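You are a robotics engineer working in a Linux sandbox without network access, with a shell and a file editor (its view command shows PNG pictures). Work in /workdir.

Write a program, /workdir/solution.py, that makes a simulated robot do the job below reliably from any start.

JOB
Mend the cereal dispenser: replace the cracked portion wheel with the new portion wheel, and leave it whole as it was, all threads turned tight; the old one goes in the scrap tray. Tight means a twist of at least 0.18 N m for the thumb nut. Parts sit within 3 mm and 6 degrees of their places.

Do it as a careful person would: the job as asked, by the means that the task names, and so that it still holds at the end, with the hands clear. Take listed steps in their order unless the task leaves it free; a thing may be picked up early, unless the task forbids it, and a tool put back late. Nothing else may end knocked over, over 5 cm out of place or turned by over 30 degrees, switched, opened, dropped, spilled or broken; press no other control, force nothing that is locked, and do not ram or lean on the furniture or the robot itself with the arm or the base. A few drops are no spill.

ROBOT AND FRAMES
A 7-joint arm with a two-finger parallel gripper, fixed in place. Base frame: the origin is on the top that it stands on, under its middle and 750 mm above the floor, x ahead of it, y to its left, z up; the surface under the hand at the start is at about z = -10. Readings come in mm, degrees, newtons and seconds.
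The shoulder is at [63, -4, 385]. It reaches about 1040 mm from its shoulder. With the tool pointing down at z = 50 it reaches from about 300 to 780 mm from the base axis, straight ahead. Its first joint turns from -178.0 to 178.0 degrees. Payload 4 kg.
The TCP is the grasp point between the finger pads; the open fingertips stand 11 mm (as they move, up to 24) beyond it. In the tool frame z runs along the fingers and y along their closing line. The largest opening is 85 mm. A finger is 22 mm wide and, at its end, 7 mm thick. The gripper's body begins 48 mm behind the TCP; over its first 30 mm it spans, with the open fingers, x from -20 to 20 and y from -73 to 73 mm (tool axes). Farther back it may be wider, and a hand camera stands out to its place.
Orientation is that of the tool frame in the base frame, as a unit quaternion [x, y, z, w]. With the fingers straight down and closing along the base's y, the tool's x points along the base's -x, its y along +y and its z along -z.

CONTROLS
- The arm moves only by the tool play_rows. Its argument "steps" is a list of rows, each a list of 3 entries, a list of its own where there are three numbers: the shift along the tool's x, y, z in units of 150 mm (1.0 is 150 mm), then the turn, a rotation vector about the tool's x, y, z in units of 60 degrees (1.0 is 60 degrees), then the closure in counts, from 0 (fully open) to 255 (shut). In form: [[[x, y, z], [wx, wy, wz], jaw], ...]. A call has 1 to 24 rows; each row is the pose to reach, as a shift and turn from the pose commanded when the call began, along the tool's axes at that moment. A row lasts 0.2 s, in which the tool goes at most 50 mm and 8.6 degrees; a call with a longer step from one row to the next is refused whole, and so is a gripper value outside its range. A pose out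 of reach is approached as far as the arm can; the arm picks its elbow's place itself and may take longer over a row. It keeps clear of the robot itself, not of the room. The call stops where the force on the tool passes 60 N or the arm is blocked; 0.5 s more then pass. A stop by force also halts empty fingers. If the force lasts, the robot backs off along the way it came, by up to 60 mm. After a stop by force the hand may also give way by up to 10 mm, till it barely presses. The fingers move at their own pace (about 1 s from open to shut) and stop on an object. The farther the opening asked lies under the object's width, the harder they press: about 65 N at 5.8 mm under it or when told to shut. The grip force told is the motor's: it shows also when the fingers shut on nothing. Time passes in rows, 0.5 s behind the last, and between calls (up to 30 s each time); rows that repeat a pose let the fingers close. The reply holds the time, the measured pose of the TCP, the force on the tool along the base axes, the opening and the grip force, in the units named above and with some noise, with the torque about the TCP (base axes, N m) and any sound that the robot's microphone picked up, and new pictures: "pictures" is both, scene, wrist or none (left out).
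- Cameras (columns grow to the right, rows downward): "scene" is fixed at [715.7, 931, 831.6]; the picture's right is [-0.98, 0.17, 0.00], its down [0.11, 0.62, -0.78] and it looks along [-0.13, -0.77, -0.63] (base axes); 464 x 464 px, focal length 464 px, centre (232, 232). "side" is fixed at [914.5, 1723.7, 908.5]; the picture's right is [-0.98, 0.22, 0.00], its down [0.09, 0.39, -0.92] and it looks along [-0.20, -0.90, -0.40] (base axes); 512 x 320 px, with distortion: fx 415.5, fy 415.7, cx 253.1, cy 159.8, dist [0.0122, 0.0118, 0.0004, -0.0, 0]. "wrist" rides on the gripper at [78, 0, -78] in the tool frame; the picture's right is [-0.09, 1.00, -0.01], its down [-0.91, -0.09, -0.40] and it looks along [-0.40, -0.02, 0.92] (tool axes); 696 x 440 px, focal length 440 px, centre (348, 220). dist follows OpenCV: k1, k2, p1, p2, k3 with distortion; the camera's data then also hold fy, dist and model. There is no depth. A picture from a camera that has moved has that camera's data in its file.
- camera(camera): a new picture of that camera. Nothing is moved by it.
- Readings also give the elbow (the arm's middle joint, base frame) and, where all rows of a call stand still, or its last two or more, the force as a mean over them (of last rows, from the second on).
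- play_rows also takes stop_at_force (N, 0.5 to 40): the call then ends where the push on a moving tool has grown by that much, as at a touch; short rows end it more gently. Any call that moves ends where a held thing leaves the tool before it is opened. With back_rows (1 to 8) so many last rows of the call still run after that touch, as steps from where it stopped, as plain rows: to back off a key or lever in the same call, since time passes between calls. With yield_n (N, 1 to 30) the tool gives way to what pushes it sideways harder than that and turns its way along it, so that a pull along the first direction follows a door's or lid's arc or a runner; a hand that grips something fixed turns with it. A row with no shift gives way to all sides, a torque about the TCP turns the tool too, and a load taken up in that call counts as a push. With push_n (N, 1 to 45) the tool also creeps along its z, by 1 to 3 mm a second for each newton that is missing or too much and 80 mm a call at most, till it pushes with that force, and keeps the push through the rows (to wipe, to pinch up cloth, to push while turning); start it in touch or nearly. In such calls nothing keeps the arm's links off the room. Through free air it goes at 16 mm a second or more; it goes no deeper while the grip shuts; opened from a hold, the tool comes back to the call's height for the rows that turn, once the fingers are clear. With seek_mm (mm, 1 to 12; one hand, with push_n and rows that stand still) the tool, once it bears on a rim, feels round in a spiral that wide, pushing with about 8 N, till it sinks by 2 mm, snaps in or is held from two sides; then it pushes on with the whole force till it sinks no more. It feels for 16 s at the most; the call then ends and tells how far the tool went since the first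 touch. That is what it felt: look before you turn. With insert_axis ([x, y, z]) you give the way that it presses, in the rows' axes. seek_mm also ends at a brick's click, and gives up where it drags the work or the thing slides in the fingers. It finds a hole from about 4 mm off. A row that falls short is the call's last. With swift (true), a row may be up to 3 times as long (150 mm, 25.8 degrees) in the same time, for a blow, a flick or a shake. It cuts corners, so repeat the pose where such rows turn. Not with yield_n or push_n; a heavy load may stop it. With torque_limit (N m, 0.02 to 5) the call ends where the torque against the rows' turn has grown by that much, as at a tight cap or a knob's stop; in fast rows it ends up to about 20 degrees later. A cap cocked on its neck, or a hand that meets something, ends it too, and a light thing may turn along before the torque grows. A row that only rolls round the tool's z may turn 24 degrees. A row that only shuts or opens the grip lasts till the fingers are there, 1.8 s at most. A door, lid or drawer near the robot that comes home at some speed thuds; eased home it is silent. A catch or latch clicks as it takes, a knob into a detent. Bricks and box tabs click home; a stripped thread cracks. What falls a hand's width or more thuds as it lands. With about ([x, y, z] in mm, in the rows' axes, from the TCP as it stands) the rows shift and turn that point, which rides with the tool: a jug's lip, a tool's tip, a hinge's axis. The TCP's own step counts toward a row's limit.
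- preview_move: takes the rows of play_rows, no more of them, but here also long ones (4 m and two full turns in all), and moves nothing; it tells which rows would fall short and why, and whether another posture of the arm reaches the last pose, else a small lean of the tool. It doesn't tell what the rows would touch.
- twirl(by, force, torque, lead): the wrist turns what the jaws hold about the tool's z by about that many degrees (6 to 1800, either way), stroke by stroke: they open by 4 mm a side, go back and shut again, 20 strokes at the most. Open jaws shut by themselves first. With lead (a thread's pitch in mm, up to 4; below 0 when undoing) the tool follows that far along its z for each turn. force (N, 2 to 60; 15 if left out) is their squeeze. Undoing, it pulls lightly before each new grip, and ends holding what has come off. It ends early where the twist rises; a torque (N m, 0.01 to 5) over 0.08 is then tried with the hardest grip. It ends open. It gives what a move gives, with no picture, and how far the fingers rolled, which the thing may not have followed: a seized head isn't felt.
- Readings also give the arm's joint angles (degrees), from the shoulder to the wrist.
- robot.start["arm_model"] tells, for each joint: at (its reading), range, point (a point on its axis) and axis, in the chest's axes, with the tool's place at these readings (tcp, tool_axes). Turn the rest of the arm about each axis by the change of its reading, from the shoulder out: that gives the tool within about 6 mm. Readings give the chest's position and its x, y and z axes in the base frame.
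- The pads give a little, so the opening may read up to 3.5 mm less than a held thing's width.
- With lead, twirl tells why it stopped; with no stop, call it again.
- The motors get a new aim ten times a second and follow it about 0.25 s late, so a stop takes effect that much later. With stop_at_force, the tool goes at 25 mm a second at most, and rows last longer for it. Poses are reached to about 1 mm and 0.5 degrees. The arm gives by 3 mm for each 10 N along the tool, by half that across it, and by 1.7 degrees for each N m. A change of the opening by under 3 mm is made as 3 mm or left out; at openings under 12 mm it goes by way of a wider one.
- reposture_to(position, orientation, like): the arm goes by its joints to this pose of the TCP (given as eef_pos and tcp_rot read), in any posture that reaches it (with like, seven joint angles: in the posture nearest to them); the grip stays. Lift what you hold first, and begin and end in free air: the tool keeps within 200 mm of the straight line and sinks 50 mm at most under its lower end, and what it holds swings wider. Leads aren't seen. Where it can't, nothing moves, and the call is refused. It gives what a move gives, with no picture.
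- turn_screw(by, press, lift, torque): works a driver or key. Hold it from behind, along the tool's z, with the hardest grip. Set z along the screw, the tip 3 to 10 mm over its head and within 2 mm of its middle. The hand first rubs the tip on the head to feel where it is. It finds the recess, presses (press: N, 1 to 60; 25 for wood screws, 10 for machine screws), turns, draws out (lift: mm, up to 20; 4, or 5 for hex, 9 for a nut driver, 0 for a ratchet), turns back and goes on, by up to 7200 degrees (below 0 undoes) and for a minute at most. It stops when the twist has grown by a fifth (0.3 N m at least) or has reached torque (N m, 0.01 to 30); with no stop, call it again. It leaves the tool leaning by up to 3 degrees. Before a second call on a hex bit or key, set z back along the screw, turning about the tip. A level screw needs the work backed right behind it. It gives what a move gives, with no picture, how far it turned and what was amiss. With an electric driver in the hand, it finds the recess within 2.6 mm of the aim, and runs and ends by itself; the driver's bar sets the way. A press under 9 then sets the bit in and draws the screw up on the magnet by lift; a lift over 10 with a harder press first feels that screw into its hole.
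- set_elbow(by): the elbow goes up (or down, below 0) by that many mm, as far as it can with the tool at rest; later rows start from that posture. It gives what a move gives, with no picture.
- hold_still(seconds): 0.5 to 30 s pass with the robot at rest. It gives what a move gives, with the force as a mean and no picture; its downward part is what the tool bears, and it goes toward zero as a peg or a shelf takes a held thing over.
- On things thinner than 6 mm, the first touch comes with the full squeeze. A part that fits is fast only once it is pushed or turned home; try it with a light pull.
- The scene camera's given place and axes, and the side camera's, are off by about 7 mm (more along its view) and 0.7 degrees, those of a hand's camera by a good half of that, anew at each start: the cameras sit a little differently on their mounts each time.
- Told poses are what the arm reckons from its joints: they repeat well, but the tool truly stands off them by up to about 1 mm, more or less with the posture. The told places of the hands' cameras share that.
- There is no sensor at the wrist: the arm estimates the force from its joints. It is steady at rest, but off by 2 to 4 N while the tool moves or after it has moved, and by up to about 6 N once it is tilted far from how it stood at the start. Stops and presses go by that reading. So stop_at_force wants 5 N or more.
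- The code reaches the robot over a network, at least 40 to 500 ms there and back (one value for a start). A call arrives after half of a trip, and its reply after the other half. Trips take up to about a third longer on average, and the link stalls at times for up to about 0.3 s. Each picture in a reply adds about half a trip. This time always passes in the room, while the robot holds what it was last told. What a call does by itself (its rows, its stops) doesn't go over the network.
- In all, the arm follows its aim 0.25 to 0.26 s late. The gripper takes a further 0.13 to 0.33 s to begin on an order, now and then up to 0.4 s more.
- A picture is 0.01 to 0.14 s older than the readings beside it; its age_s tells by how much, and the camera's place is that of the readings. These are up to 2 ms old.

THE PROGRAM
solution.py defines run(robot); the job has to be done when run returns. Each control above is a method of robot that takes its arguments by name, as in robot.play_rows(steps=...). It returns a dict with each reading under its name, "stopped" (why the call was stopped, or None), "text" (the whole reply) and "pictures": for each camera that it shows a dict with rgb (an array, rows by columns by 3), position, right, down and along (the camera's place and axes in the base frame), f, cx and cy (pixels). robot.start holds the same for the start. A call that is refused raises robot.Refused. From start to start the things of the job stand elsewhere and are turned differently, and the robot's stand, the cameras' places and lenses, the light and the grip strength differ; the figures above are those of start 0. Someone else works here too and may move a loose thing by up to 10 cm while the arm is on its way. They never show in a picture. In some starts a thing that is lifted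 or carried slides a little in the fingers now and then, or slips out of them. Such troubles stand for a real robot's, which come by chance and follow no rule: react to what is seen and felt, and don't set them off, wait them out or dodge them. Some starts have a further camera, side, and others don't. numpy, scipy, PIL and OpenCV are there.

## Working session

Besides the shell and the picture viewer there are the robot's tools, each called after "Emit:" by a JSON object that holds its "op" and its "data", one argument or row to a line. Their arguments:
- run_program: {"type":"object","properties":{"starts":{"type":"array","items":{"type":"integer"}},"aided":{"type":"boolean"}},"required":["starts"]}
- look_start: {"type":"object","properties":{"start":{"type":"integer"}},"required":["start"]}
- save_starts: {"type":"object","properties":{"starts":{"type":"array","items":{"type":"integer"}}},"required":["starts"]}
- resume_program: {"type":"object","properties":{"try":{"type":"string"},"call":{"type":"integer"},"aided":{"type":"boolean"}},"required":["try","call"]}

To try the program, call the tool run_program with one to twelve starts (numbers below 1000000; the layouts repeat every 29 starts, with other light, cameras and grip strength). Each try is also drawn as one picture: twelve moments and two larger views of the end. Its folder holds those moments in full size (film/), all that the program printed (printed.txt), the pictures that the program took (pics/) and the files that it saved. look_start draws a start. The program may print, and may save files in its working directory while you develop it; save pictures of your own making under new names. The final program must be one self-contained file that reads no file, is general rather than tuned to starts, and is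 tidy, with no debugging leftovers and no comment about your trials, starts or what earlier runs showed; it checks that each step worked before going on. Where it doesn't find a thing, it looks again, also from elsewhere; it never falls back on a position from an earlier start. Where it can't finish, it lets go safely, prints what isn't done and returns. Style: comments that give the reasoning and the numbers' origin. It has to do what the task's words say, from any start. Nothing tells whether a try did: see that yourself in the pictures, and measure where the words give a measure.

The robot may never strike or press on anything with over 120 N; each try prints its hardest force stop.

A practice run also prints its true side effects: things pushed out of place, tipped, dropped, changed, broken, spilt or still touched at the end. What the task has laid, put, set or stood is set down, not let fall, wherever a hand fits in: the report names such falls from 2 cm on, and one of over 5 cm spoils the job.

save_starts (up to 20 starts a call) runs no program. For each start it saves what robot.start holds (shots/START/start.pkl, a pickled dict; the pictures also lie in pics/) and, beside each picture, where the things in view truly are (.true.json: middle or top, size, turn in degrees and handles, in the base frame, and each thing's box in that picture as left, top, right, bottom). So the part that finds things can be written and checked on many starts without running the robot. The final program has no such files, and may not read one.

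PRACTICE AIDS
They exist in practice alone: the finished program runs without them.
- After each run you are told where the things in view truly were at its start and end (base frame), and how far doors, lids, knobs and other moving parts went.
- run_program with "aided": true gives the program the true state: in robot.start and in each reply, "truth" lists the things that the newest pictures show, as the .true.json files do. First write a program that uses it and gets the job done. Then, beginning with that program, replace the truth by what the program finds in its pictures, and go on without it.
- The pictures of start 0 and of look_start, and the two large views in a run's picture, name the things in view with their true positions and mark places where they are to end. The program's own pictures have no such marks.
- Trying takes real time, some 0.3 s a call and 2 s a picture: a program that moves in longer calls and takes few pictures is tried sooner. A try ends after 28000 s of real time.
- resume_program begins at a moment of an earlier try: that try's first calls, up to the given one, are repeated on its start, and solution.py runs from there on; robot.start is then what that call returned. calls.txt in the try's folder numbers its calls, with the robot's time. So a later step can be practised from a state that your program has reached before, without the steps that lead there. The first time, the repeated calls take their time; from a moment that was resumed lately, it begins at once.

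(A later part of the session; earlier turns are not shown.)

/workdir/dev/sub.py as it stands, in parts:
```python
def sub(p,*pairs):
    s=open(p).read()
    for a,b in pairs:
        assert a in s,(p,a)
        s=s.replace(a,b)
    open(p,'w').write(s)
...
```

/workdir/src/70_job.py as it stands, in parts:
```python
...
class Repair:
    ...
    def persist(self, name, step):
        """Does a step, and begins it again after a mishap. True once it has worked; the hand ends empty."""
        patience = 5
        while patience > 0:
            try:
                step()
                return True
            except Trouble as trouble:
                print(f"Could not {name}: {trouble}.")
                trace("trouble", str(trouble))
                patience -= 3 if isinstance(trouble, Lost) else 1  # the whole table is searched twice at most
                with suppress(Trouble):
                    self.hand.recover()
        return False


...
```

Emit:
{"op": "run_program", "data": {
  "starts": [109,110,111,112,113,114,115,116,117,118,119,120]
}}

```text
start 109: the program crashed; ended at 470 s after 218 calls; force stops 0; side effects: cd stirrer is still touched; picture: runs/048_start109/film.png
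truly, at the start (base frame, mm): portion wheel middle [455.0, 321.0, 20.0], turned 30.0 degrees; baffle plate middle [609.0, 412.0, 120.0], turned -127.0 degrees; cereal stirrer middle [596.0, 409.0, 146.0], turned -127.0 degrees; cereal hopper middle [602.0, 417.0, 169.0], turned -127.0 degrees; hopper lid middle [602.0, 417.0, 233.0], turned -127.0 degrees; thumb nut middle [602.0, 417.0, 164.0], turned -127.0 degrees; cracked portion wheel middle [602.0, 417.0, 110.0], turned -127.0 degrees; scrap top [455.0, 44.0, -2.0], turned -128.0 degrees
truly, at the end (base frame, mm): portion wheel middle [602.0, 418.0, 110.0], turned -7.0 degrees; baffle plate middle [610.0, 413.0, 120.0], turned -127.0 degrees; cereal stirrer middle [597.0, 410.0, 196.0], turned -127.0 degrees; cereal hopper middle [396.0, 512.0, 49.0], turned -166.0 degrees; hopper lid middle [300.0, 355.0, 11.0], turned -114.0 degrees; thumb nut middle [361.0, 240.0, 2.0], turned 104.0 degrees; cracked portion wheel middle [456.0, 45.0, 24.0], turned 127.0 degrees; scrap top [455.0, 44.0, -2.0], turned -128.0 degrees; leaflet middle [945.0, 431.0, 126.0], turned -137.0 degrees
Traceback (most recent call last):
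  File "solution.py", line 1824, in run
    if repair.persist(name, step):
       ~~~~~~~~~~~~~~^^^^^^^^^^^^
  File "solution.py", line 1810, in persist
    step()
    ~~~~^^
  File "solution.py", line 1760, in put_on
    self.hand.seat()
    ~~~~~~~~~~~~~~^^
  File "solution.py", line 1322, in seat
    next(self.offer(part.home, 3.0))
    ~~~~^^^^^^^^^^^^^^^^^^^^^^^^^^^^
  File "solution.py", line 1307, in offer
    self.measure_hold()
    ~~~~~~~~~~~~~~~~~^^
  File "solution.py", line 1243, in measure_hold
    for slide in range(0, self.held.depth, 6) for swivel in (0, -12, 12)]
                 ~~~~~^^^^^^^^^^^^^^^^^^^^^^^
TypeError: 'float' object cannot be interpreted as an integer

start 110: the program crashed; ended at 659 s after 270 calls; force stops 0; side effects: cd stirrer is still touched; picture: runs/048_start110/film.png
truly, at the start (base frame, mm): portion wheel middle [259.0, 158.0, 15.0], turned -149.0 degrees; baffle plate middle [511.0, 156.0, 110.0], turned -143.0 degrees; cereal stirrer middle [499.0, 157.0, 135.0], turned -143.0 degrees; cereal hopper middle [507.0, 162.0, 157.0], turned -143.0 degrees; hopper lid middle [507.0, 162.0, 218.0], turned -143.0 degrees; thumb nut middle [507.0, 162.0, 153.0], turned -143.0 degrees; cracked portion wheel middle [507.0, 162.0, 101.0], turned -143.0 degrees; scrap top [383.0, -52.0, -6.0], turned -107.0 degrees
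truly, at the end (base frame, mm): portion wheel middle [507.0, 162.0, 101.0], turned 40.0 degrees; baffle plate middle [511.0, 156.0, 110.0], turned -143.0 degrees; cereal stirrer middle [498.0, 156.0, 187.0], turned -143.0 degrees; cereal hopper middle [351.0, 320.0, 43.0], turned -153.0 degrees; hopper lid middle [516.0, 386.0, 6.0], turned -113.0 degrees; thumb nut middle [479.0, -221.0, -2.0], turned -60.0 degrees; cracked portion wheel middle [382.0, -53.0, 19.0], turned 66.0 degrees; scrap top [383.0, -52.0, -6.0], turned -107.0 degrees; scrap tray middle [383.0, -52.0, 5.0], turned -107.0 degrees
Traceback (most recent call last):
  File "solution.py", line 1824, in run
    if repair.persist(name, step):
       ~~~~~~~~~~~~~~^^^^^^^^^^^^
  File "solution.py", line 1810, in persist
    step()
    ~~~~^^
  File "solution.py", line 1760, in put_on
    self.hand.seat()
    ~~~~~~~~~~~~~~^^
  File "solution.py", line 1322, in seat
    next(self.offer(part.home, 3.0))
    ~~~~^^^^^^^^^^^^^^^^^^^^^^^^^^^^
  File "solution.py", line 1307, in offer
    self.measure_hold()
    ~~~~~~~~~~~~~~~~~^^
  File "solution.py", line 1243, in measure_hold
    for slide in range(0, self.held.depth, 6) for swivel in (0, -12, 12)]
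                 ~~~~~^^^^^^^^^^^^^^^^^^^^^^^
TypeError: 'float' object cannot be interpreted as an integer

start 111: the program crashed; ended at 486 s after 207 calls; force stops 0; side effects: cd stirrer is still touched; picture: runs/048_start111/film.png
truly, at the start (base frame, mm): portion wheel middle [381.0, -140.0, 19.0], turned 7.0 degrees; baffle plate middle [496.0, -260.0, 113.0], turned 168.0 degrees; cereal stirrer middle [488.0, -250.0, 138.0], turned 168.0 degrees; cereal hopper middle [498.0, -252.0, 159.0], turned 168.0 degrees; hopper lid middle [498.0, -252.0, 220.0], turned 168.0 degrees; thumb nut middle [498.0, -252.0, 155.0], turned 168.0 degrees; cracked portion wheel middle [498.0, -252.0, 104.0], turned 168.0 degrees; scrap top [78.0, -262.0, -2.0], turned 166.0 degrees
truly, at the end (base frame, mm): portion wheel middle [498.0, -252.0, 104.0], turned -12.0 degrees; baffle plate middle [496.0, -260.0, 113.0], turned 167.0 degrees; cereal stirrer middle [489.0, -250.0, 188.0], turned 168.0 degrees; cereal hopper middle [561.0, -40.0, 46.0], turned -143.0 degrees; hopper lid middle [380.0, -456.0, 10.0], turned 127.0 degrees; thumb nut middle [139.0, -435.0, 2.0], turned 80.0 degrees; cracked portion wheel middle [80.0, -262.0, 23.0], turned -159.0 degrees; scrap top [78.0, -262.0, -2.0], turned 166.0 degrees; leaflet middle [691.0, -547.0, 118.0], turned -177.0 degrees
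Traceback (most recent call last):
  File "solution.py", line 1824, in run
    if repair.persist(name, step):
       ~~~~~~~~~~~~~~^^^^^^^^^^^^
  File "solution.py", line 1810, in persist
    step()
    ~~~~^^
  File "solution.py", line 1760, in put_on
    self.hand.seat()
    ~~~~~~~~~~~~~~^^
  File "solution.py", line 1322, in seat
    next(self.offer(part.home, 3.0))
    ~~~~^^^^^^^^^^^^^^^^^^^^^^^^^^^^
  File "solution.py", line 1307, in offer
    self.measure_hold()
    ~~~~~~~~~~~~~~~~~^^
  File "solution.py", line 1243, in measure_hold
    for slide in range(0, self.held.depth, 6) for swivel in (0, -12, 12)]
                 ~~~~~^^^^^^^^^^^^^^^^^^^^^^^
TypeError: 'float' object cannot be interpreted as an integer

start 112: the program crashed; ended at 493 s after 217 calls; force stops 0; side effects: cd stirrer is still touched; picture: runs/048_start112/film.png
truly, at the start (base frame, mm): portion wheel middle [518.0, 0.0, 19.0], turned 137.0 degrees; baffle plate middle [648.0, 112.0, 117.0], turned -147.0 degrees; cereal stirrer middle [635.0, 114.0, 142.0], turned -147.0 degrees; cereal hopper middle [644.0, 119.0, 165.0], turned -147.0 degrees; hopper lid middle [644.0, 119.0, 227.0], turned -147.0 degrees; thumb nut middle [644.0, 119.0, 160.0], turned -147.0 degrees; cracked portion wheel middle [644.0, 119.0, 107.0], turned -147.0 degrees; scrap top [438.0, -227.0, -2.0], turned -126.0 degrees
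truly, at the end (base frame, mm): portion wheel middle [644.0, 119.0, 107.0], turned 92.0 degrees; baffle plate middle [649.0, 112.0, 117.0], turned -148.0 degrees; cereal stirrer middle [636.0, 114.0, 194.0], turned -147.0 degrees; cereal hopper middle [426.0, 166.0, 47.0], turned -128.0 degrees; hopper lid middle [661.0, -114.0, 10.0], turned -178.0 degrees; thumb nut middle [400.0, -21.0, 1.0], turned -136.0 degrees; cracked portion wheel middle [437.0, -227.0, 23.0], turned 121.0 degrees; scrap top [438.0, -227.0, -2.0], turned -126.0 degrees; leaflet middle [973.0, -19.0, 117.0], turned -156.0 degrees
Traceback (most recent call last):
  File "solution.py", line 1824, in run
    if repair.persist(name, step):
       ~~~~~~~~~~~~~~^^^^^^^^^^^^
  File "solution.py", line 1810, in persist
    step()
    ~~~~^^
  File "solution.py", line 1760, in put_on
    self.hand.seat()
    ~~~~~~~~~~~~~~^^
  File "solution.py", line 1322, in seat
    next(self.offer(part.home, 3.0))
    ~~~~^^^^^^^^^^^^^^^^^^^^^^^^^^^^
  File "solution.py", line 1307, in offer
    self.measure_hold()
    ~~~~~~~~~~~~~~~~~^^
  File "solution.py", line 1243, in measure_hold
    for slide in range(0, self.held.depth, 6) for swivel in (0, -12, 12)]
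                 ~~~~~^^^^^^^^^^^^^^^^^^^^^^^
TypeError: 'float' object cannot be interpreted as an integer

start 113: the program crashed; ended at 454 s after 220 calls; force stops 0; side effects: cd stirrer is still touched; picture: runs/048_start113/film.png
truly, at the start (base frame, mm): portion wheel middle [379.0, 80.0, 18.0], turned 70.0 degrees; baffle plate middle [560.0, 229.0, 114.0], turned -132.0 degrees; cereal stirrer middle [548.0, 227.0, 139.0], turned -132.0 degrees; cereal hopper middle [554.0, 235.0, 161.0], turned -132.0 degrees; hopper lid middle [554.0, 235.0, 223.0], turned -132.0 degrees; thumb nut middle [554.0, 235.0, 157.0], turned -132.0 degrees; cracked portion wheel middle [554.0, 235.0, 105.0], turned -132.0 degrees; scrap top [435.0, -99.0, -2.0], turned -127.0 degrees
truly, at the end (base frame, mm): portion wheel middle [554.0, 235.0, 105.0], turned 48.0 degrees; baffle plate middle [560.0, 230.0, 114.0], turned -131.0 degrees; cereal stirrer middle [548.0, 228.0, 189.0], turned -132.0 degrees; cereal hopper middle [395.0, 390.0, 46.0], turned -162.0 degrees; hopper lid middle [426.0, -345.0, 10.0], turned -142.0 degrees; thumb nut middle [519.0, -261.0, 1.0], turned 96.0 degrees; cracked portion wheel middle [435.0, -100.0, 23.0], turned 99.0 degrees; scrap top [435.0, -99.0, -2.0], turned -127.0 degrees; scrap tray middle [435.0, -99.0, 10.0], turned -127.0 degrees; leaflet middle [980.0, 260.0, 123.0], turned -126.0 degrees
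Traceback (most recent call last):
  File "solution.py", line 1824, in run
    if repair.persist(name, step):
       ~~~~~~~~~~~~~~^^^^^^^^^^^^
  File "solution.py", line 1810, in persist
    step()
    ~~~~^^
  File "solution.py", line 1760, in put_on
    self.hand.seat()
    ~~~~~~~~~~~~~~^^
  File "solution.py", line 1322, in seat
    next(self.offer(part.home, 3.0))
    ~~~~^^^^^^^^^^^^^^^^^^^^^^^^^^^^
  File "solution.py", line 1307, in offer
    self.measure_hold()
    ~~~~~~~~~~~~~~~~~^^
  File "solution.py", line 1243, in measure_hold
    for slide in range(0, self.held.depth, 6) for swivel in (0, -12, 12)]
                 ~~~~~^^^^^^^^^^^^^^^^^^^^^^^
TypeError: 'float' object cannot be interpreted as an integer

start 114: the program crashed; ended at 431 s after 213 calls; force stops 0; side effects: cd stirrer is still touched; picture: runs/048_start114/film.png
truly, at the start (base frame, mm): portion wheel middle [472.0, 248.0, 23.0], turned 123.0 degrees; baffle plate middle [286.0, 310.0, 119.0], turned 7.0 degrees; cereal stirrer middle [296.0, 303.0, 144.0], turned 7.0 degrees; cereal hopper middle [287.0, 302.0, 166.0], turned 7.0 degrees; hopper lid middle [287.0, 302.0, 228.0], turned 7.0 degrees; thumb nut middle [287.0, 302.0, 161.0], turned 7.0 degrees; cracked portion wheel middle [287.0, 302.0, 109.0], turned 7.0 degrees; scrap top [680.0, 358.0, 2.0], turned 7.0 degrees
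truly, at the end (base frame, mm): portion wheel middle [287.0, 302.0, 109.0], turned 126.0 degrees; baffle plate middle [286.0, 311.0, 119.0], turned 7.0 degrees; cereal stirrer middle [296.0, 303.0, 193.0], turned 7.0 degrees; cereal hopper middle [351.0, 514.0, 51.0], turned 17.0 degrees; hopper lid middle [486.0, 401.0, 14.0], turned -13.0 degrees; thumb nut middle [661.0, 109.0, 5.0], turned 35.0 degrees; cracked portion wheel middle [681.0, 361.0, 27.0], turned 20.0 degrees; scrap top [680.0, 358.0, 2.0], turned 7.0 degrees; leaflet middle [-13.0, 527.0, 121.0], turned 16.0 degrees
Traceback (most recent call last):
  File "solution.py", line 1824, in run
    if repair.persist(name, step):
       ~~~~~~~~~~~~~~^^^^^^^^^^^^
  File "solution.py", line 1810, in persist
    step()
    ~~~~^^
  File "solution.py", line 1760, in put_on
    self.hand.seat()
    ~~~~~~~~~~~~~~^^
  File "solution.py", line 1322, in seat
    next(self.offer(part.home, 3.0))
    ~~~~^^^^^^^^^^^^^^^^^^^^^^^^^^^^
  File "solution.py", line 1307, in offer
    self.measure_hold()
    ~~~~~~~~~~~~~~~~~^^
  File "solution.py", line 1243, in measure_hold
    for slide in range(0, self.held.depth, 6) for swivel in (0, -12, 12)]
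                 ~~~~~^^^^^^^^^^^^^^^^^^^^^^^
TypeError: 'float' object cannot be interpreted as an integer

start 115: the program crashed; ended at 469 s after 221 calls; force stops 0; side effects: cd stirrer is still touched; picture: runs/048_start115/film.png
truly, at the start (base frame, mm): portion wheel middle [297.0, 168.0, 22.0], turned -25.0 degrees; baffle plate middle [390.0, 328.0, 116.0], turned -121.0 degrees; cereal stirrer middle [379.0, 323.0, 140.0], turned -121.0 degrees; cereal hopper middle [383.0, 332.0, 161.0], turned -121.0 degrees; hopper lid middle [383.0, 332.0, 221.0], turned -121.0 degrees; thumb nut middle [383.0, 332.0, 157.0], turned -121.0 degrees; cracked portion wheel middle [383.0, 332.0, 106.0], turned -121.0 degrees; scrap top [439.0, 71.0, 2.0], turned -142.0 degrees
truly, at the end (base frame, mm): portion wheel middle [383.0, 332.0, 106.0], turned -61.0 degrees; baffle plate middle [390.0, 328.0, 116.0], turned -121.0 degrees; cereal stirrer middle [378.0, 323.0, 189.0], turned -120.0 degrees; cereal hopper middle [227.0, 485.0, 49.0], turned -81.0 degrees; hopper lid middle [419.0, -140.0, 14.0], turned 166.0 degrees; thumb nut middle [395.0, 540.0, 5.0], turned -144.0 degrees; cracked portion wheel middle [437.0, 72.0, 26.0], turned -140.0 degrees; scrap top [439.0, 71.0, 2.0], turned -142.0 degrees; scrap tray middle [439.0, 71.0, 13.0], turned -142.0 degrees; leaflet middle [785.0, 410.0, 120.0], turned -126.0 degrees
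Traceback (most recent call last):
  File "solution.py", line 1824, in run
    if repair.persist(name, step):
       ~~~~~~~~~~~~~~^^^^^^^^^^^^
  File "solution.py", line 1810, in persist
    step()
    ~~~~^^
  File "solution.py", line 1760, in put_on
    self.hand.seat()
    ~~~~~~~~~~~~~~^^
  File "solution.py", line 1322, in seat
    next(self.offer(part.home, 3.0))
    ~~~~^^^^^^^^^^^^^^^^^^^^^^^^^^^^
  File "solution.py", line 1307, in offer
    self.measure_hold()
    ~~~~~~~~~~~~~~~~~^^
  File "solution.py", line 1243, in measure_hold
    for slide in range(0, self.held.depth, 6) for swivel in (0, -12, 12)]
                 ~~~~~^^^^^^^^^^^^^^^^^^^^^^^
TypeError: 'float' object cannot be interpreted as an integer

start 116: the program crashed; ended at 450 s after 212 calls; force stops 0; side effects: cd stirrer is still touched; picture: runs/048_start116/film.png
truly, at the start (base frame, mm): portion wheel middle [403.0, 82.0, 15.0], turned 101.0 degrees; baffle plate middle [559.0, 138.0, 109.0], turned -143.0 degrees; cereal stirrer middle [547.0, 139.0, 133.0], turned -143.0 degrees; cereal hopper middle [555.0, 144.0, 155.0], turned -143.0 degrees; hopper lid middle [555.0, 144.0, 215.0], turned -143.0 degrees; thumb nut middle [555.0, 144.0, 150.0], turned -143.0 degrees; cracked portion wheel middle [555.0, 144.0, 99.0], turned -143.0 degrees; scrap top [311.0, -68.0, -5.0], turned -161.0 degrees
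truly, at the end (base frame, mm): portion wheel middle [555.0, 144.0, 99.0], turned 37.0 degrees; baffle plate middle [560.0, 138.0, 109.0], turned -143.0 degrees; cereal stirrer middle [548.0, 138.0, 181.0], turned -142.0 degrees; cereal hopper middle [411.0, 309.0, 42.0], turned -153.0 degrees; hopper lid middle [571.0, 355.0, 6.0], turned -123.0 degrees; thumb nut middle [384.0, -230.0, -2.0], turned 34.0 degrees; cracked portion wheel middle [312.0, -70.0, 19.0], turned 71.0 degrees; scrap top [311.0, -68.0, -5.0], turned -161.0 degrees; leaflet middle [915.0, 140.0, 114.0], turned -137.0 degrees; scrap tray middle [311.0, -68.0, 7.0], turned -161.0 degrees
Traceback (most recent call last):
  File "solution.py", line 1824, in run
    if repair.persist(name, step):
       ~~~~~~~~~~~~~~^^^^^^^^^^^^
  File "solution.py", line 1810, in persist
    step()
    ~~~~^^
  File "solution.py", line 1760, in put_on
    self.hand.seat()
    ~~~~~~~~~~~~~~^^
  File "solution.py", line 1322, in seat
    next(self.offer(part.home, 3.0))
    ~~~~^^^^^^^^^^^^^^^^^^^^^^^^^^^^
  File "solution.py", line 1307, in offer
    self.measure_hold()
    ~~~~~~~~~~~~~~~~~^^
  File "solution.py", line 1243, in measure_hold
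    for slide in range(0, self.held.depth, 6) for swivel in (0, -12, 12)]
                 ~~~~~^^^^^^^^^^^^^^^^^^^^^^^
TypeError: 'float' object cannot be interpreted as an integer

start 117: the program crashed; ended at 583 s after 277 calls; force stops 0; side effects: cd stirrer is still touched; picture: runs/048_start117/film.png
truly, at the start (base frame, mm): portion wheel middle [615.0, 293.0, 22.0], turned -159.0 degrees; baffle plate middle [457.0, 166.0, 115.0], turned -2.0 degrees; cereal stirrer middle [466.0, 158.0, 139.0], turned -2.0 degrees; cereal hopper middle [456.0, 158.0, 160.0], turned -2.0 degrees; hopper lid middle [456.0, 158.0, 220.0], turned -2.0 degrees; thumb nut middle [456.0, 158.0, 156.0], turned -2.0 degrees; cracked portion wheel middle [456.0, 158.0, 105.0], turned -2.0 degrees; scrap top [760.0, 134.0, 2.0], turned -11.0 degrees; leaflet middle [208.0, 413.0, 123.0], turned -5.0 degrees
truly, at the end (base frame, mm): 
Could not take off the hopper: the arm did not arrive: stopped in row 16: the held thing left the tool; the commanded pose is now the measured one.
Could not take off the hopper: the arm did not arrive: stopped in row 5: the held thing left the tool; the commanded pose is now the measured one.
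Traceback (most recent call last):
  File "solution.py", line 1824, in run
    if repair.persist(name, step):
       ~~~~~~~~~~~~~~^^^^^^^^^^^^
  File "solution.py", line 1810, in persist
    step()
    ~~~~^^
  File "solution.py", line 1760, in put_on
    self.hand.seat()
    ~~~~~~~~~~~~~~^^
  File "solution.py", line 1322, in seat
    next(self.offer(part.home, 3.0))
    ~~~~^^^^^^^^^^^^^^^^^^^^^^^^^^^^
  File "solution.py", line 1307, in offer
    self.measure_hold()
    ~~~~~~~~~~~~~~~~~^^
  File "solution.py", line 1243, in measure_hold
    for slide in range(0, self.held.depth, 6) for swivel in (0, -12, 12)]
                 ~~~~~^^^^^^^^^^^^^^^^^^^^^^^
TypeError: 'float' object cannot be interpreted as an integer

start 118: the program crashed; ended at 544 s after 256 calls; force stops 0; side effects: cd stirrer is still touched; picture: runs/048_start118/film.png
truly, at the start (base frame, mm): portion wheel middle [289.0, 137.0, 19.0], turned -141.0 degrees; baffle plate middle [432.0, 274.0, 123.0], turned -130.0 degrees; cereal stirrer middle [418.0, 272.0, 150.0], turned -130.0 degrees; cereal hopper middle [425.0, 280.0, 173.0], turned -130.0 degrees; hopper lid middle [425.0, 280.0, 240.0], turned -130.0 degrees; thumb nut middle [425.0, 280.0, 169.0], turned -130.0 degrees; cracked portion wheel middle [425.0, 280.0, 112.0], turned -130.0 degrees; scrap top [424.0, -64.0, -4.0], turned -131.0 degrees
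truly, at the end (base frame, mm): portion wheel middle [425.0, 280.0, 112.0], turned -71.0 degrees; baffle plate middle [432.0, 275.0, 123.0], turned -131.0 degrees; cereal stirrer middle [419.0, 272.0, 202.0], turned -130.0 degrees; cereal hopper middle [255.0, 436.0, 49.0], turned -41.0 degrees; hopper lid middle [416.0, 507.0, 10.0], turned -110.0 degrees; thumb nut middle [129.0, 336.0, 1.0], turned 125.0 degrees; cracked portion wheel middle [424.0, -64.0, 23.0], turned 81.0 degrees; scrap top [424.0, -65.0, -4.0], turned -131.0 degrees; scrap tray middle [424.0, -65.0, 7.0], turned -131.0 degrees; leaflet middle [829.0, 376.0, 117.0], turned -116.0 degrees
Traceback (most recent call last):
  File "solution.py", line 1824, in run
    if repair.persist(name, step):
       ~~~~~~~~~~~~~~^^^^^^^^^^^^
  File "solution.py", line 1810, in persist
    step()
    ~~~~^^
  File "solution.py", line 1760, in put_on
    self.hand.seat()
    ~~~~~~~~~~~~~~^^
  File "solution.py", line 1322, in seat
    next(self.offer(part.home, 3.0))
    ~~~~^^^^^^^^^^^^^^^^^^^^^^^^^^^^
  File "solution.py", line 1307, in offer
    self.measure_hold()
    ~~~~~~~~~~~~~~~~~^^
  File "solution.py", line 1243, in measure_hold
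    for slide in range(0, self.held.depth, 6) for swivel in (0, -12, 12)]
                 ~~~~~^^^^^^^^^^^^^^^^^^^^^^^
TypeError: 'float' object cannot be interpreted as an integer

start 119: the program crashed; ended at 458 s after 212 calls; force stops 0; side effects: cd stirrer is still touched; picture: runs/048_start119/film.png
truly, at the start (base frame, mm): portion wheel middle [455.0, 97.0, 21.0], turned 118.0 degrees; baffle plate middle [512.0, 258.0, 116.0], turned -124.0 degrees; cereal stirrer middle [500.0, 255.0, 141.0], turned -124.0 degrees; cereal hopper middle [506.0, 263.0, 162.0], turned -124.0 degrees; hopper lid middle [506.0, 263.0, 223.0], turned -124.0 degrees; thumb nut middle [506.0, 263.0, 158.0], turned -124.0 degrees; cracked portion wheel middle [506.0, 263.0, 106.0], turned -124.0 degrees; scrap top [355.0, -95.0, 0.0], turned -134.0 degrees
truly, at the end (base frame, mm): portion wheel middle [506.0, 263.0, 106.0], turned 116.0 degrees; baffle plate middle [513.0, 259.0, 116.0], turned -124.0 degrees; cereal stirrer middle [500.0, 256.0, 191.0], turned -124.0 degrees; cereal hopper middle [341.0, 410.0, 49.0], turned -64.0 degrees; hopper lid middle [581.0, -65.0, 13.0], turned -164.0 degrees; thumb nut middle [465.0, -275.0, 4.0], turned 33.0 degrees; cracked portion wheel middle [355.0, -93.0, 25.0], turned -61.0 degrees; scrap top [355.0, -95.0, 0.0], turned -134.0 degrees; scrap tray middle [355.0, -95.0, 12.0], turned -134.0 degrees
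Traceback (most recent call last):
  File "solution.py", line 1824, in run
    if repair.persist(name, step):
       ~~~~~~~~~~~~~~^^^^^^^^^^^^
  File "solution.py", line 1810, in persist
    step()
    ~~~~^^
  File "solution.py", line 1760, in put_on
    self.hand.seat()
    ~~~~~~~~~~~~~~^^
  File "solution.py", line 1322, in seat
    next(self.offer(part.home, 3.0))
    ~~~~^^^^^^^^^^^^^^^^^^^^^^^^^^^^
  File "solution.py", line 1307, in offer
    self.measure_hold()
    ~~~~~~~~~~~~~~~~~^^
  File "solution.py", line 1243, in measure_hold
    for slide in range(0, self.held.depth, 6) for swivel in (0, -12, 12)]
                 ~~~~~^^^^^^^^^^^^^^^^^^^^^^^
TypeError: 'float' object cannot be interpreted as an integer

start 120: the program crashed; ended at 456 s after 215 calls; force stops 0; side effects: cd stirrer is still touched; picture: runs/048_start120/film.png
truly, at the start (base frame, mm): portion wheel middle [504.0, 258.0, 21.0], turned -121.0 degrees; baffle plate middle [658.0, 309.0, 121.0], turned -135.0 degrees; cereal stirrer middle [645.0, 307.0, 146.0], turned -135.0 degrees; cereal hopper middle [652.0, 315.0, 169.0], turned -135.0 degrees; hopper lid middle [652.0, 315.0, 233.0], turned -135.0 degrees; thumb nut middle [652.0, 315.0, 165.0], turned -135.0 degrees; cracked portion wheel middle [652.0, 315.0, 111.0], turned -135.0 degrees; scrap top [552.0, -53.0, -1.0], turned -159.0 degrees
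truly, at the end (base frame, mm): portion wheel middle [652.0, 315.0, 111.0], turned -135.0 degrees; baffle plate middle [659.0, 309.0, 121.0], turned -135.0 degrees; cereal stirrer middle [644.0, 308.0, 198.0], turned -134.0 degrees; cereal hopper middle [446.0, 411.0, 50.0], turned -165.0 degrees; hopper lid middle [426.0, 126.0, 12.0], turned -145.0 degrees; thumb nut middle [485.0, -236.0, 3.0], turned 164.0 degrees; cracked portion wheel middle [553.0, -55.0, 25.0], turned 81.0 degrees; scrap top [553.0, -54.0, -1.0], turned -159.0 degrees; scrap tray middle [553.0, -54.0, 10.0], turned -159.0 degrees; leaflet middle [1076.0, 336.0, 127.0], turned -142.0 degrees
Traceback (most recent call last):
  File "solution.py", line 1824, in run
    if repair.persist(name, step):
       ~~~~~~~~~~~~~~^^^^^^^^^^^^
  File "solution.py", line 1810, in persist
    step()
    ~~~~^^
  File "solution.py", line 1760, in put_on
    self.hand.seat()
    ~~~~~~~~~~~~~~^^
  File "solution.py", line 1322, in seat
    next(self.offer(part.home, 3.0))
    ~~~~^^^^^^^^^^^^^^^^^^^^^^^^^^^^
  File "solution.py", line 1307, in offer
    self.measure_hold()
    ~~~~~~~~~~~~~~~~~^^
  File "solution.py", line 1243, in measure_hold
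    for slide in range(0, self.held.depth, 6) for swivel in (0, -12, 12)]
                 ~~~~~^^^^^^^^^^^^^^^^^^^^^^^
TypeError: 'float' object cannot be interpreted as an integer
```

```bash
cd /workdir && python3 - <<'E'
import sys; sys.path.insert(0,'dev')
from sub import *
sub('src/60_hand.py',("for slide in range(0, self.held.depth, 6)","for slide in np.arange(0, self.held.depth, 6)"))
sub('src/70_job.py',('''            except Trouble as trouble:
''','''            except Exception as trouble:  # whatever the cause, the hand must not be left holding a part
'''))
E
./final.sh; echo "--- range() calls with non-literal arguments:"; grep -n "[^a]range(" solution.py | grep -v "range([-0-9, ]*)" | cut -c1-170; echo "--- changes to the job's steps since final_v1:"; diff <(grep -v '^ *trace(' src_v2/70_job.py) <(grep -v '^ *trace(' src/70_job.py) | cut -c1-150
```

```text
final built
--- range() calls with non-literal arguments:
464:    tilts = [tilt * toward(angle) for tilt in range(0, steepest + 1, 30)
749:            rows += [nudged(start, step * (i + 1) / count) for i in range(count)]
751:                   for first in range(0, len(rows), 21))  # 21 rows turn by less than half a turn
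972:        places = [BASE + out * toward(angle) for out, step in rings for angle in range(-90, 91, step)]
1581:        for _ in range(self.STROKES):
1602:        for _ in range(self.STROKES):
--- changes to the job's steps since final_v1:
136c136
<                 pose, _ = self.eye.fit(views[-1], part, part.home, Eye.STANDING / 2)
---
>                 pose, _ = self.eye.refine(views[-1], part, part.home, Eye.STANDING / 2)
156c156
<         raise Trouble("the dispenser is nowhere to be seen")
---
>         raise Lost("the dispenser is nowhere to be seen")
186c186,188
<         for _ in chain([None], hand.search(axis)):  # more of the table is looked at until there is room
---
>         largest_first = (self.hopper, self.baffle, self.lid, self.stirrer, self.nut)
>         # More of the table is looked at until there is room; the longer that takes, the less is asked for.
>         for count, _ in enumerate(chain([None], hand.search(axis)), 3):
188c190
<             if all(hand.reserve(part) for part in (self.hopper, self.baffle, self.lid, self.stirrer, self.nut)):
---
>             if all(hand.reserve(part, min(count / 12, 1)) for part in largest_first):
200c202
<         raise Trouble("the scrap tray is nowhere to be seen")
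---
>         raise Lost("the scrap tray is nowhere to be seen")
223,224c225,226
<         if part.pose is None:
<             self.hand.locate(part, self.arm.pose[:2, 3])
---
>         if part.pose is None or not self.hand.handy(part):
>             Salvage(self.hand, part).stand_up()
286c288,289
<         for _ in range(5):
---
>         patience = 5
>         while patience > 0:
290c293
<             except Trouble as trouble:
---
>             except Exception as trouble:  # whatever the cause, the hand must not be left holding a part
291a295
>                 patience -= 3 if isinstance(trouble, Lost) else 1  # the whole table is searched twice at most
```

Emit:
{"op": "run_program", "data": {
  "starts": [121,122]
}}

```text
start 121: the program ran to its end; ended at 674 s after 326 calls; force stops 0; side effects: none; picture: runs/049_start121/film.png
truly, at the start (base frame, mm): portion wheel middle [500.0, 223.0, 24.0], turned 9.0 degrees; baffle plate middle [330.0, 259.0, 117.0], turned 11.0 degrees; cereal stirrer middle [341.0, 253.0, 142.0], turned 11.0 degrees; cereal hopper middle [332.0, 251.0, 163.0], turned 11.0 degrees; hopper lid middle [332.0, 251.0, 223.0], turned 11.0 degrees; thumb nut middle [332.0, 251.0, 159.0], turned 11.0 degrees; cracked portion wheel middle [332.0, 251.0, 108.0], turned 11.0 degrees; scrap top [588.0, 436.0, 3.0], turned 0.0 degrees
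truly, at the end (base frame, mm): portion wheel middle [332.0, 251.0, 108.0], turned 11.0 degrees; baffle plate middle [330.0, 259.0, 117.0], turned 10.0 degrees; cereal stirrer middle [341.0, 252.0, 142.0], turned 11.0 degrees; cereal hopper middle [332.0, 251.0, 163.0], turned 11.0 degrees; hopper lid middle [332.0, 251.0, 223.0], turned 11.0 degrees; thumb nut middle [332.0, 251.0, 159.0], turned 46.0 degrees; cracked portion wheel middle [587.0, 438.0, 28.0], turned 40.0 degrees; scrap top [588.0, 436.0, 3.0], turned 0.0 degrees; scrap tray middle [588.0, 436.0, 14.0], turned 0.0 degrees
The dispenser is mended, and the cracked wheel is in the scrap tray.

start 122: the program ran to its end; ended at 765 s after 333 calls; force stops 0; side effects: none; picture: runs/049_start122/film.png
truly, at the start (base frame, mm): portion wheel middle [434.0, 166.0, 26.0], turned -161.0 degrees; baffle plate middle [431.0, 339.0, 130.0], turned -121.0 degrees; cereal stirrer middle [418.0, 334.0, 156.0], turned -121.0 degrees; cereal hopper middle [423.0, 343.0, 180.0], turned -121.0 degrees; hopper lid middle [423.0, 343.0, 246.0], turned -121.0 degrees; thumb nut middle [423.0, 343.0, 175.0], turned -121.0 degrees; cracked portion wheel middle [423.0, 343.0, 119.0], turned -121.0 degrees; scrap top [337.0, -15.0, 3.0], turned -121.0 degrees
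truly, at the end (base frame, mm): portion wheel middle [424.0, 344.0, 119.0], turned 178.0 degrees; baffle plate middle [431.0, 339.0, 130.0], turned -121.0 degrees; cereal stirrer middle [417.0, 335.0, 156.0], turned -122.0 degrees; cereal hopper middle [424.0, 344.0, 180.0], turned -120.0 degrees; hopper lid middle [424.0, 344.0, 246.0], turned -121.0 degrees; thumb nut middle [423.0, 343.0, 175.0], turned -143.0 degrees; cracked portion wheel middle [338.0, -15.0, 30.0], turned 92.0 degrees; scrap top [337.0, -15.0, 3.0], turned -121.0 degrees; scrap tray middle [337.0, -15.0, 14.0], turned -121.0 degrees
The dispenser is mended, and the cracked wheel is in the scrap tray.
```

Emit:
{"op": "run_program", "data": {
  "starts": [123,124,125,126,127,128,129,130,131,132,133,134]
}}

```text
start 123: the program ran to its end; ended at 713 s after 360 calls; force stops 0; side effects: none; picture: runs/050_start123/film.png
truly, at the start (base frame, mm): portion wheel middle [504.0, 339.0, 20.0], turned -179.0 degrees; baffle plate middle [271.0, 312.0, 121.0], turned 30.0 degrees; cereal stirrer middle [285.0, 309.0, 148.0], turned 30.0 degrees; cereal hopper middle [276.0, 304.0, 171.0], turned 30.0 degrees; hopper lid middle [276.0, 304.0, 236.0], turned 30.0 degrees; thumb nut middle [276.0, 304.0, 166.0], turned 30.0 degrees; cracked portion wheel middle [276.0, 304.0, 111.0], turned 30.0 degrees; scrap top [469.0, 565.0, -2.0], turned 24.0 degrees; leaflet middle [-98.0, 388.0, 119.0], turned 40.0 degrees
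truly, at the end (base frame, mm): portion wheel middle [276.0, 304.0, 111.0], turned 149.0 degrees; baffle plate middle [272.0, 312.0, 121.0], turned 30.0 degrees; cereal stirrer middle [285.0, 309.0, 148.0], turned 30.0 degrees; cereal hopper middle [276.0, 305.0, 171.0], turned 30.0 degrees; hopper lid middle [276.0, 304.0, 236.0], turned 30.0 degrees; thumb nut middle [276.0, 304.0, 166.0], turned 149.0 degrees; cracked portion wheel middle [471.0, 566.0, 25.0], turned 30.0 degrees; scrap top [469.0, 565.0, -2.0], turned 24.0 degrees; scrap tray middle [469.0, 565.0, 9.0], turned 24.0 degrees
The dispenser is mended, and the cracked wheel is in the scrap tray.

start 124: the program ran to its end; ended at 998 s after 427 calls; force stops 0; side effects: none; picture: runs/050_start124/film.png
truly, at the start (base frame, mm): portion wheel middle [289.0, 38.0, 24.0], turned -139.0 degrees; baffle plate middle [494.0, 260.0, 126.0], turned -123.0 degrees; cereal stirrer middle [481.0, 256.0, 152.0], turned -123.0 degrees; cereal hopper middle [486.0, 264.0, 176.0], turned -123.0 degrees; hopper lid middle [486.0, 264.0, 241.0], turned -123.0 degrees; thumb nut middle [486.0, 264.0, 171.0], turned -123.0 degrees; cracked portion wheel middle [486.0, 264.0, 116.0], turned -123.0 degrees; scrap top [494.0, -59.0, 2.0], turned -93.0 degrees
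truly, at the end (base frame, mm): portion wheel middle [487.0, 265.0, 116.0], turned 116.0 degrees; baffle plate middle [494.0, 260.0, 126.0], turned -123.0 degrees; cereal stirrer middle [481.0, 255.0, 152.0], turned -123.0 degrees; cereal hopper middle [487.0, 264.0, 176.0], turned -122.0 degrees; hopper lid middle [486.0, 264.0, 241.0], turned 33.0 degrees; thumb nut middle [486.0, 264.0, 171.0], turned -86.0 degrees; cracked portion wheel middle [497.0, -57.0, 28.0], turned -171.0 degrees; scrap top [494.0, -59.0, 2.0], turned -93.0 degrees; scrap tray middle [494.0, -59.0, 13.0], turned -93.0 degrees; handle board middle [222.0, -379.0, 68.0], turned -160.0 degrees; cross divider middle [186.0, -278.0, 25.0], turned -160.0 degrees; cross divider middle [204.0, -328.0, 25.0], turned -160.0 degrees
Could not put on the lid: the arm did not arrive: stopped in row 21: the held thing left the tool; the commanded pose is now the measured one.
The dispenser is mended, and the cracked wheel is in the scrap tray.

start 125: the program ran to its end; ended at 819 s after 389 calls; force stops 0; side effects: none; picture: runs/050_start125/film.png
truly, at the start (base frame, mm): portion wheel middle [328.0, 49.0, 19.0], turned 46.0 degrees; baffle plate middle [470.0, 208.0, 113.0], turned -130.0 degrees; cereal stirrer middle [458.0, 206.0, 138.0], turned -130.0 degrees; cereal hopper middle [464.0, 213.0, 159.0], turned -130.0 degrees; hopper lid middle [464.0, 213.0, 220.0], turned -130.0 degrees; thumb nut middle [464.0, 213.0, 155.0], turned -130.0 degrees; cracked portion wheel middle [464.0, 213.0, 104.0], turned -130.0 degrees; scrap top [373.0, -134.0, -1.0], turned -124.0 degrees; scrap tray middle [373.0, -134.0, 11.0], turned -124.0 degrees
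truly, at the end (base frame, mm): portion wheel middle [465.0, 213.0, 104.0], turned 109.0 degrees; baffle plate middle [471.0, 208.0, 113.0], turned -130.0 degrees; cereal stirrer middle [458.0, 206.0, 138.0], turned -129.0 degrees; cereal hopper middle [464.0, 213.0, 159.0], turned -132.0 degrees; hopper lid middle [465.0, 213.0, 220.0], turned -130.0 degrees; thumb nut middle [464.0, 213.0, 155.0], turned 5.0 degrees; cracked portion wheel middle [375.0, -131.0, 23.0], turned 161.0 degrees; scrap top [373.0, -134.0, -1.0], turned -124.0 degrees; scrap tray middle [373.0, -134.0, 11.0], turned -124.0 degrees
The dispenser is mended, and the cracked wheel is in the scrap tray.

start 126: the program ran to its end; ended at 703 s after 351 calls; force stops 0; side effects: none; picture: runs/050_start126/film.png
truly, at the start (base frame, mm): portion wheel middle [400.0, 62.0, 23.0], turned -95.0 degrees; baffle plate middle [573.0, 111.0, 122.0], turned -145.0 degrees; cereal stirrer middle [560.0, 113.0, 148.0], turned -145.0 degrees; cereal hopper middle [568.0, 118.0, 171.0], turned -145.0 degrees; hopper lid middle [568.0, 118.0, 234.0], turned -145.0 degrees; thumb nut middle [568.0, 118.0, 166.0], turned -145.0 degrees; cracked portion wheel middle [568.0, 118.0, 112.0], turned -145.0 degrees
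truly, at the end (base frame, mm): portion wheel middle [569.0, 118.0, 112.0], turned -145.0 degrees; baffle plate middle [574.0, 111.0, 122.0], turned -145.0 degrees; cereal stirrer middle [560.0, 112.0, 148.0], turned -146.0 degrees; cereal hopper middle [570.0, 118.0, 171.0], turned -147.0 degrees; hopper lid middle [570.0, 118.0, 234.0], turned -145.0 degrees; thumb nut middle [568.0, 118.0, 166.0], turned 6.0 degrees; cracked portion wheel middle [436.0, -148.0, 27.0], turned 116.0 degrees; scrap top [436.0, -149.0, 1.0], turned -158.0 degrees; scrap tray middle [436.0, -149.0, 13.0], turned -158.0 degrees
The dispenser is mended, and the cracked wheel is in the scrap tray.

start 127: the program ran to its end; ended at 625 s after 327 calls; force stops 0; side effects: none; picture: runs/050_start127/film.png
truly, at the start (base frame, mm): portion wheel middle [556.0, -211.0, 22.0], turned 178.0 degrees; baffle plate middle [476.0, -37.0, 118.0], turned -34.0 degrees; cereal stirrer middle [479.0, -49.0, 144.0], turned -34.0 degrees; cereal hopper middle [471.0, -44.0, 166.0], turned -34.0 degrees; hopper lid middle [471.0, -44.0, 228.0], turned -34.0 degrees; thumb nut middle [471.0, -44.0, 161.0], turned -34.0 degrees; cracked portion wheel middle [471.0, -44.0, 109.0], turned -34.0 degrees; scrap top [750.0, -94.0, 1.0], turned -22.0 degrees
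truly, at the end (base frame, mm): portion wheel middle [472.0, -44.0, 109.0], turned -154.0 degrees; baffle plate middle [476.0, -38.0, 118.0], turned -34.0 degrees; cereal stirrer middle [479.0, -50.0, 144.0], turned -34.0 degrees; cereal hopper middle [471.0, -44.0, 166.0], turned -32.0 degrees; hopper lid middle [472.0, -43.0, 228.0], turned -34.0 degrees; thumb nut middle [471.0, -44.0, 161.0], turned -124.0 degrees; cracked portion wheel middle [749.0, -95.0, 26.0], turned -79.0 degrees; scrap top [750.0, -94.0, 1.0], turned -22.0 degrees; scrap tray middle [750.0, -94.0, 12.0], turned -22.0 degrees
The dispenser is mended, and the cracked wheel is in the scrap tray.

start 128: the program ran to its end; ended at 697 s after 322 calls; force stops 0; side effects: none; picture: runs/050_start128/film.png
truly, at the start (base frame, mm): portion wheel middle [458.0, 218.0, 17.0], turned 60.0 degrees; baffle plate middle [604.0, 324.0, 117.0], turned -129.0 degrees; cereal stirrer middle [591.0, 322.0, 143.0], turned -129.0 degrees; cereal hopper middle [598.0, 330.0, 166.0], turned -129.0 degrees; hopper lid middle [598.0, 330.0, 230.0], turned -129.0 degrees; thumb nut middle [598.0, 330.0, 161.0], turned -129.0 degrees; cracked portion wheel middle [598.0, 330.0, 107.0], turned -129.0 degrees; scrap top [621.0, -2.0, -5.0], turned -159.0 degrees
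truly, at the end (base frame, mm): portion wheel middle [598.0, 330.0, 107.0], turned 53.0 degrees; baffle plate middle [605.0, 325.0, 117.0], turned -129.0 degrees; cereal stirrer middle [591.0, 322.0, 143.0], turned -127.0 degrees; cereal hopper middle [598.0, 330.0, 166.0], turned -130.0 degrees; hopper lid middle [598.0, 330.0, 230.0], turned -129.0 degrees; thumb nut middle [598.0, 330.0, 161.0], turned -90.0 degrees; cracked portion wheel middle [623.0, -3.0, 21.0], turned 111.0 degrees; scrap top [621.0, -2.0, -5.0], turned -159.0 degrees; scrap tray middle [621.0, -2.0, 5.0], turned -159.0 degrees; handle board middle [281.0, -223.0, 62.0], turned -140.0 degrees
The dispenser is mended, and the cracked wheel is in the scrap tray.

start 129: the program ran to its end; ended at 668 s after 323 calls; force stops 0; side effects: none; picture: runs/050_start129/film.png
truly, at the start (base frame, mm): portion wheel middle [224.0, 444.0, 19.0], turned -116.0 degrees; baffle plate middle [198.0, 632.0, 119.0], turned -85.0 degrees; cereal stirrer middle [190.0, 621.0, 145.0], turned -85.0 degrees; cereal hopper middle [189.0, 631.0, 168.0], turned -85.0 degrees; hopper lid middle [189.0, 631.0, 232.0], turned -85.0 degrees; thumb nut middle [189.0, 631.0, 163.0], turned -85.0 degrees; cracked portion wheel middle [189.0, 631.0, 109.0], turned -85.0 degrees; scrap top [462.0, 374.0, -3.0], turned -69.0 degrees
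truly, at the end (base frame, mm): portion wheel middle [189.0, 632.0, 109.0], turned -145.0 degrees; baffle plate middle [198.0, 632.0, 119.0], turned -85.0 degrees; cereal stirrer middle [190.0, 621.0, 145.0], turned -86.0 degrees; cereal hopper middle [190.0, 632.0, 168.0], turned -86.0 degrees; hopper lid middle [190.0, 632.0, 232.0], turned -85.0 degrees; thumb nut middle [189.0, 631.0, 163.0], turned -39.0 degrees; cracked portion wheel middle [464.0, 372.0, 23.0], turned 137.0 degrees; scrap top [462.0, 374.0, -3.0], turned -69.0 degrees; scrap tray middle [462.0, 374.0, 8.0], turned -69.0 degrees; cross divider middle [309.0, 83.0, 20.0], turned -144.0 degrees; handle board middle [371.0, -4.0, 63.0], turned -144.0 degrees; cross divider middle [340.0, 39.0, 20.0], turned -144.0 degrees
The dispenser is mended, and the cracked wheel is in the scrap tray.

start 130: the program ran to its end; ended at 618 s after 325 calls; force stops 0; side effects: none; picture: runs/050_start130/film.png
truly, at the start (base frame, mm): portion wheel middle [311.0, 150.0, 19.0], turned 58.0 degrees; baffle plate middle [489.0, 285.0, 117.0], turned -133.0 degrees; cereal stirrer middle [477.0, 284.0, 142.0], turned -133.0 degrees; cereal hopper middle [483.0, 291.0, 164.0], turned -133.0 degrees; hopper lid middle [483.0, 291.0, 227.0], turned -133.0 degrees; thumb nut middle [483.0, 291.0, 160.0], turned -133.0 degrees; cracked portion wheel middle [483.0, 291.0, 107.0], turned -133.0 degrees; scrap top [367.0, -99.0, -2.0], turned -154.0 degrees
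truly, at the end (base frame, mm): portion wheel middle [483.0, 290.0, 107.0], turned 46.0 degrees; baffle plate middle [489.0, 285.0, 117.0], turned -133.0 degrees; cereal stirrer middle [476.0, 284.0, 142.0], turned -134.0 degrees; cereal hopper middle [483.0, 290.0, 164.0], turned -136.0 degrees; hopper lid middle [484.0, 291.0, 227.0], turned -134.0 degrees; thumb nut middle [483.0, 291.0, 160.0], turned -112.0 degrees; cracked portion wheel middle [368.0, -101.0, 24.0], turned 100.0 degrees; scrap top [367.0, -99.0, -2.0], turned -154.0 degrees; scrap tray middle [367.0, -99.0, 10.0], turned -154.0 degrees; handle board middle [151.0, -236.0, 67.0], turned -144.0 degrees; cross divider middle [118.0, -191.0, 22.0], turned -144.0 degrees; divider rest middle [118.0, -191.0, 5.0], turned -144.0 degrees; cross divider middle [86.0, -146.0, 22.0], turned -144.0 degrees
The dispenser is mended, and the cracked wheel is in the scrap tray.

start 131: the program ran to its end; ended at 686 s after 349 calls; force stops 0; side effects: none; picture: runs/050_start131/film.png
truly, at the start (base frame, mm): portion wheel middle [445.0, -99.0, 16.0], turned -71.0 degrees; baffle plate middle [557.0, 80.0, 111.0], turned -147.0 degrees; cereal stirrer middle [544.0, 82.0, 136.0], turned -147.0 degrees; cereal hopper middle [552.0, 87.0, 158.0], turned -147.0 degrees; hopper lid middle [552.0, 87.0, 219.0], turned -147.0 degrees; thumb nut middle [552.0, 87.0, 153.0], turned -147.0 degrees; cracked portion wheel middle [552.0, 87.0, 101.0], turned -147.0 degrees; scrap top [337.0, -232.0, -5.0], turned -125.0 degrees
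truly, at the end (base frame, mm): portion wheel middle [553.0, 87.0, 101.0], turned -145.0 degrees; baffle plate middle [557.0, 80.0, 111.0], turned -146.0 degrees; cereal stirrer middle [544.0, 82.0, 136.0], turned -147.0 degrees; cereal hopper middle [553.0, 87.0, 158.0], turned -147.0 degrees; hopper lid middle [553.0, 87.0, 219.0], turned -146.0 degrees; thumb nut middle [552.0, 87.0, 153.0], turned 107.0 degrees; cracked portion wheel middle [339.0, -232.0, 20.0], turned 102.0 degrees; scrap top [337.0, -232.0, -5.0], turned -125.0 degrees; scrap tray middle [337.0, -232.0, 6.0], turned -125.0 degrees
The dispenser is mended, and the cracked wheel is in the scrap tray.

start 132: the program ran to its end; ended at 668 s after 339 calls; force stops 0; side effects: none; picture: runs/050_start132/film.png
truly, at the start (base frame, mm): portion wheel middle [403.0, 501.0, 26.0], turned 26.0 degrees; baffle plate middle [225.0, 423.0, 127.0], turned 52.0 degrees; cereal stirrer middle [238.0, 426.0, 153.0], turned 52.0 degrees; cereal hopper middle [231.0, 418.0, 176.0], turned 52.0 degrees; hopper lid middle [231.0, 418.0, 241.0], turned 52.0 degrees; thumb nut middle [231.0, 418.0, 172.0], turned 52.0 degrees; cracked portion wheel middle [231.0, 418.0, 117.0], turned 52.0 degrees; scrap top [305.0, 648.0, 4.0], turned 85.0 degrees
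truly, at the end (base frame, mm): portion wheel middle [231.0, 418.0, 117.0], turned -7.0 degrees; baffle plate middle [225.0, 424.0, 127.0], turned 52.0 degrees; cereal stirrer middle [238.0, 425.0, 153.0], turned 51.0 degrees; cereal hopper middle [232.0, 418.0, 176.0], turned 52.0 degrees; hopper lid middle [232.0, 419.0, 241.0], turned 52.0 degrees; thumb nut middle [231.0, 418.0, 172.0], turned 156.0 degrees; cracked portion wheel middle [306.0, 647.0, 30.0], turned 54.0 degrees; scrap top [305.0, 648.0, 4.0], turned 85.0 degrees; scrap tray middle [305.0, 648.0, 15.0], turned 85.0 degrees
The dispenser is mended, and the cracked wheel is in the scrap tray.

start 133: the program ran to its end; ended at 762 s after 331 calls; force stops 0; side effects: none; picture: runs/050_start133/film.png
truly, at the start (base frame, mm): portion wheel middle [435.0, 255.0, 24.0], turned -121.0 degrees; baffle plate middle [630.0, 256.0, 124.0], turned -135.0 degrees; cereal stirrer middle [617.0, 255.0, 150.0], turned -135.0 degrees; cereal hopper middle [624.0, 262.0, 173.0], turned -135.0 degrees; hopper lid middle [624.0, 262.0, 237.0], turned -135.0 degrees; thumb nut middle [624.0, 262.0, 169.0], turned -135.0 degrees; cracked portion wheel middle [624.0, 262.0, 114.0], turned -135.0 degrees; scrap top [543.0, 114.0, 5.0], turned 47.0 degrees
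truly, at the end (base frame, mm): portion wheel middle [625.0, 262.0, 114.0], turned -136.0 degrees; baffle plate middle [631.0, 256.0, 124.0], turned -135.0 degrees; cereal stirrer middle [617.0, 254.0, 150.0], turned -135.0 degrees; cereal hopper middle [625.0, 262.0, 173.0], turned -134.0 degrees; hopper lid middle [625.0, 262.0, 237.0], turned -135.0 degrees; thumb nut middle [624.0, 262.0, 169.0], turned 103.0 degrees; cracked portion wheel middle [541.0, 116.0, 31.0], turned 172.0 degrees; scrap top [543.0, 114.0, 5.0], turned 47.0 degrees; scrap tray middle [542.0, 114.0, 16.0], turned 47.0 degrees
The dispenser is mended, and the cracked wheel is in the scrap tray.

start 134: the program ran to its end; ended at 981 s after 478 calls; force stops 0; side effects: none; picture: runs/050_start134/film.png
truly, at the start (base frame, mm): portion wheel middle [366.0, 166.0, 20.0], turned -173.0 degrees; baffle plate middle [528.0, 312.0, 113.0], turned -128.0 degrees; cereal stirrer middle [516.0, 309.0, 137.0], turned -128.0 degrees; cereal hopper middle [522.0, 317.0, 158.0], turned -128.0 degrees; hopper lid middle [522.0, 317.0, 218.0], turned -128.0 degrees; thumb nut middle [522.0, 317.0, 154.0], turned -128.0 degrees; cracked portion wheel middle [522.0, 317.0, 104.0], turned -128.0 degrees; scrap top [486.0, 32.0, 0.0], turned -123.0 degrees
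truly, at the end (base frame, mm): portion wheel middle [523.0, 317.0, 104.0], turned 175.0 degrees; baffle plate middle [529.0, 312.0, 113.0], turned -128.0 degrees; cereal stirrer middle [517.0, 309.0, 137.0], turned -128.0 degrees; cereal hopper middle [523.0, 317.0, 158.0], turned -128.0 degrees; hopper lid middle [523.0, 317.0, 218.0], turned -128.0 degrees; thumb nut middle [522.0, 317.0, 154.0], turned -154.0 degrees; cracked portion wheel middle [486.0, 31.0, 24.0], turned 101.0 degrees; scrap top [486.0, 32.0, 0.0], turned -123.0 degrees; scrap tray middle [486.0, 32.0, 10.0], turned -123.0 degrees; handle board middle [237.0, -297.0, 73.0], turned -161.0 degrees; cross divider middle [198.0, -186.0, 26.0], turned -161.0 degrees; cross divider middle [218.0, -242.0, 26.0], turned -161.0 degrees; divider rest middle [218.0, -242.0, 8.0], turned -161.0 degrees
Could not put on the thumb nut: the arm did not arrive: stopped in row 13: the held thing left the tool; the commanded pose is now the measured one.
The dispenser is mended, and the cracked wheel is in the scrap tray.
```

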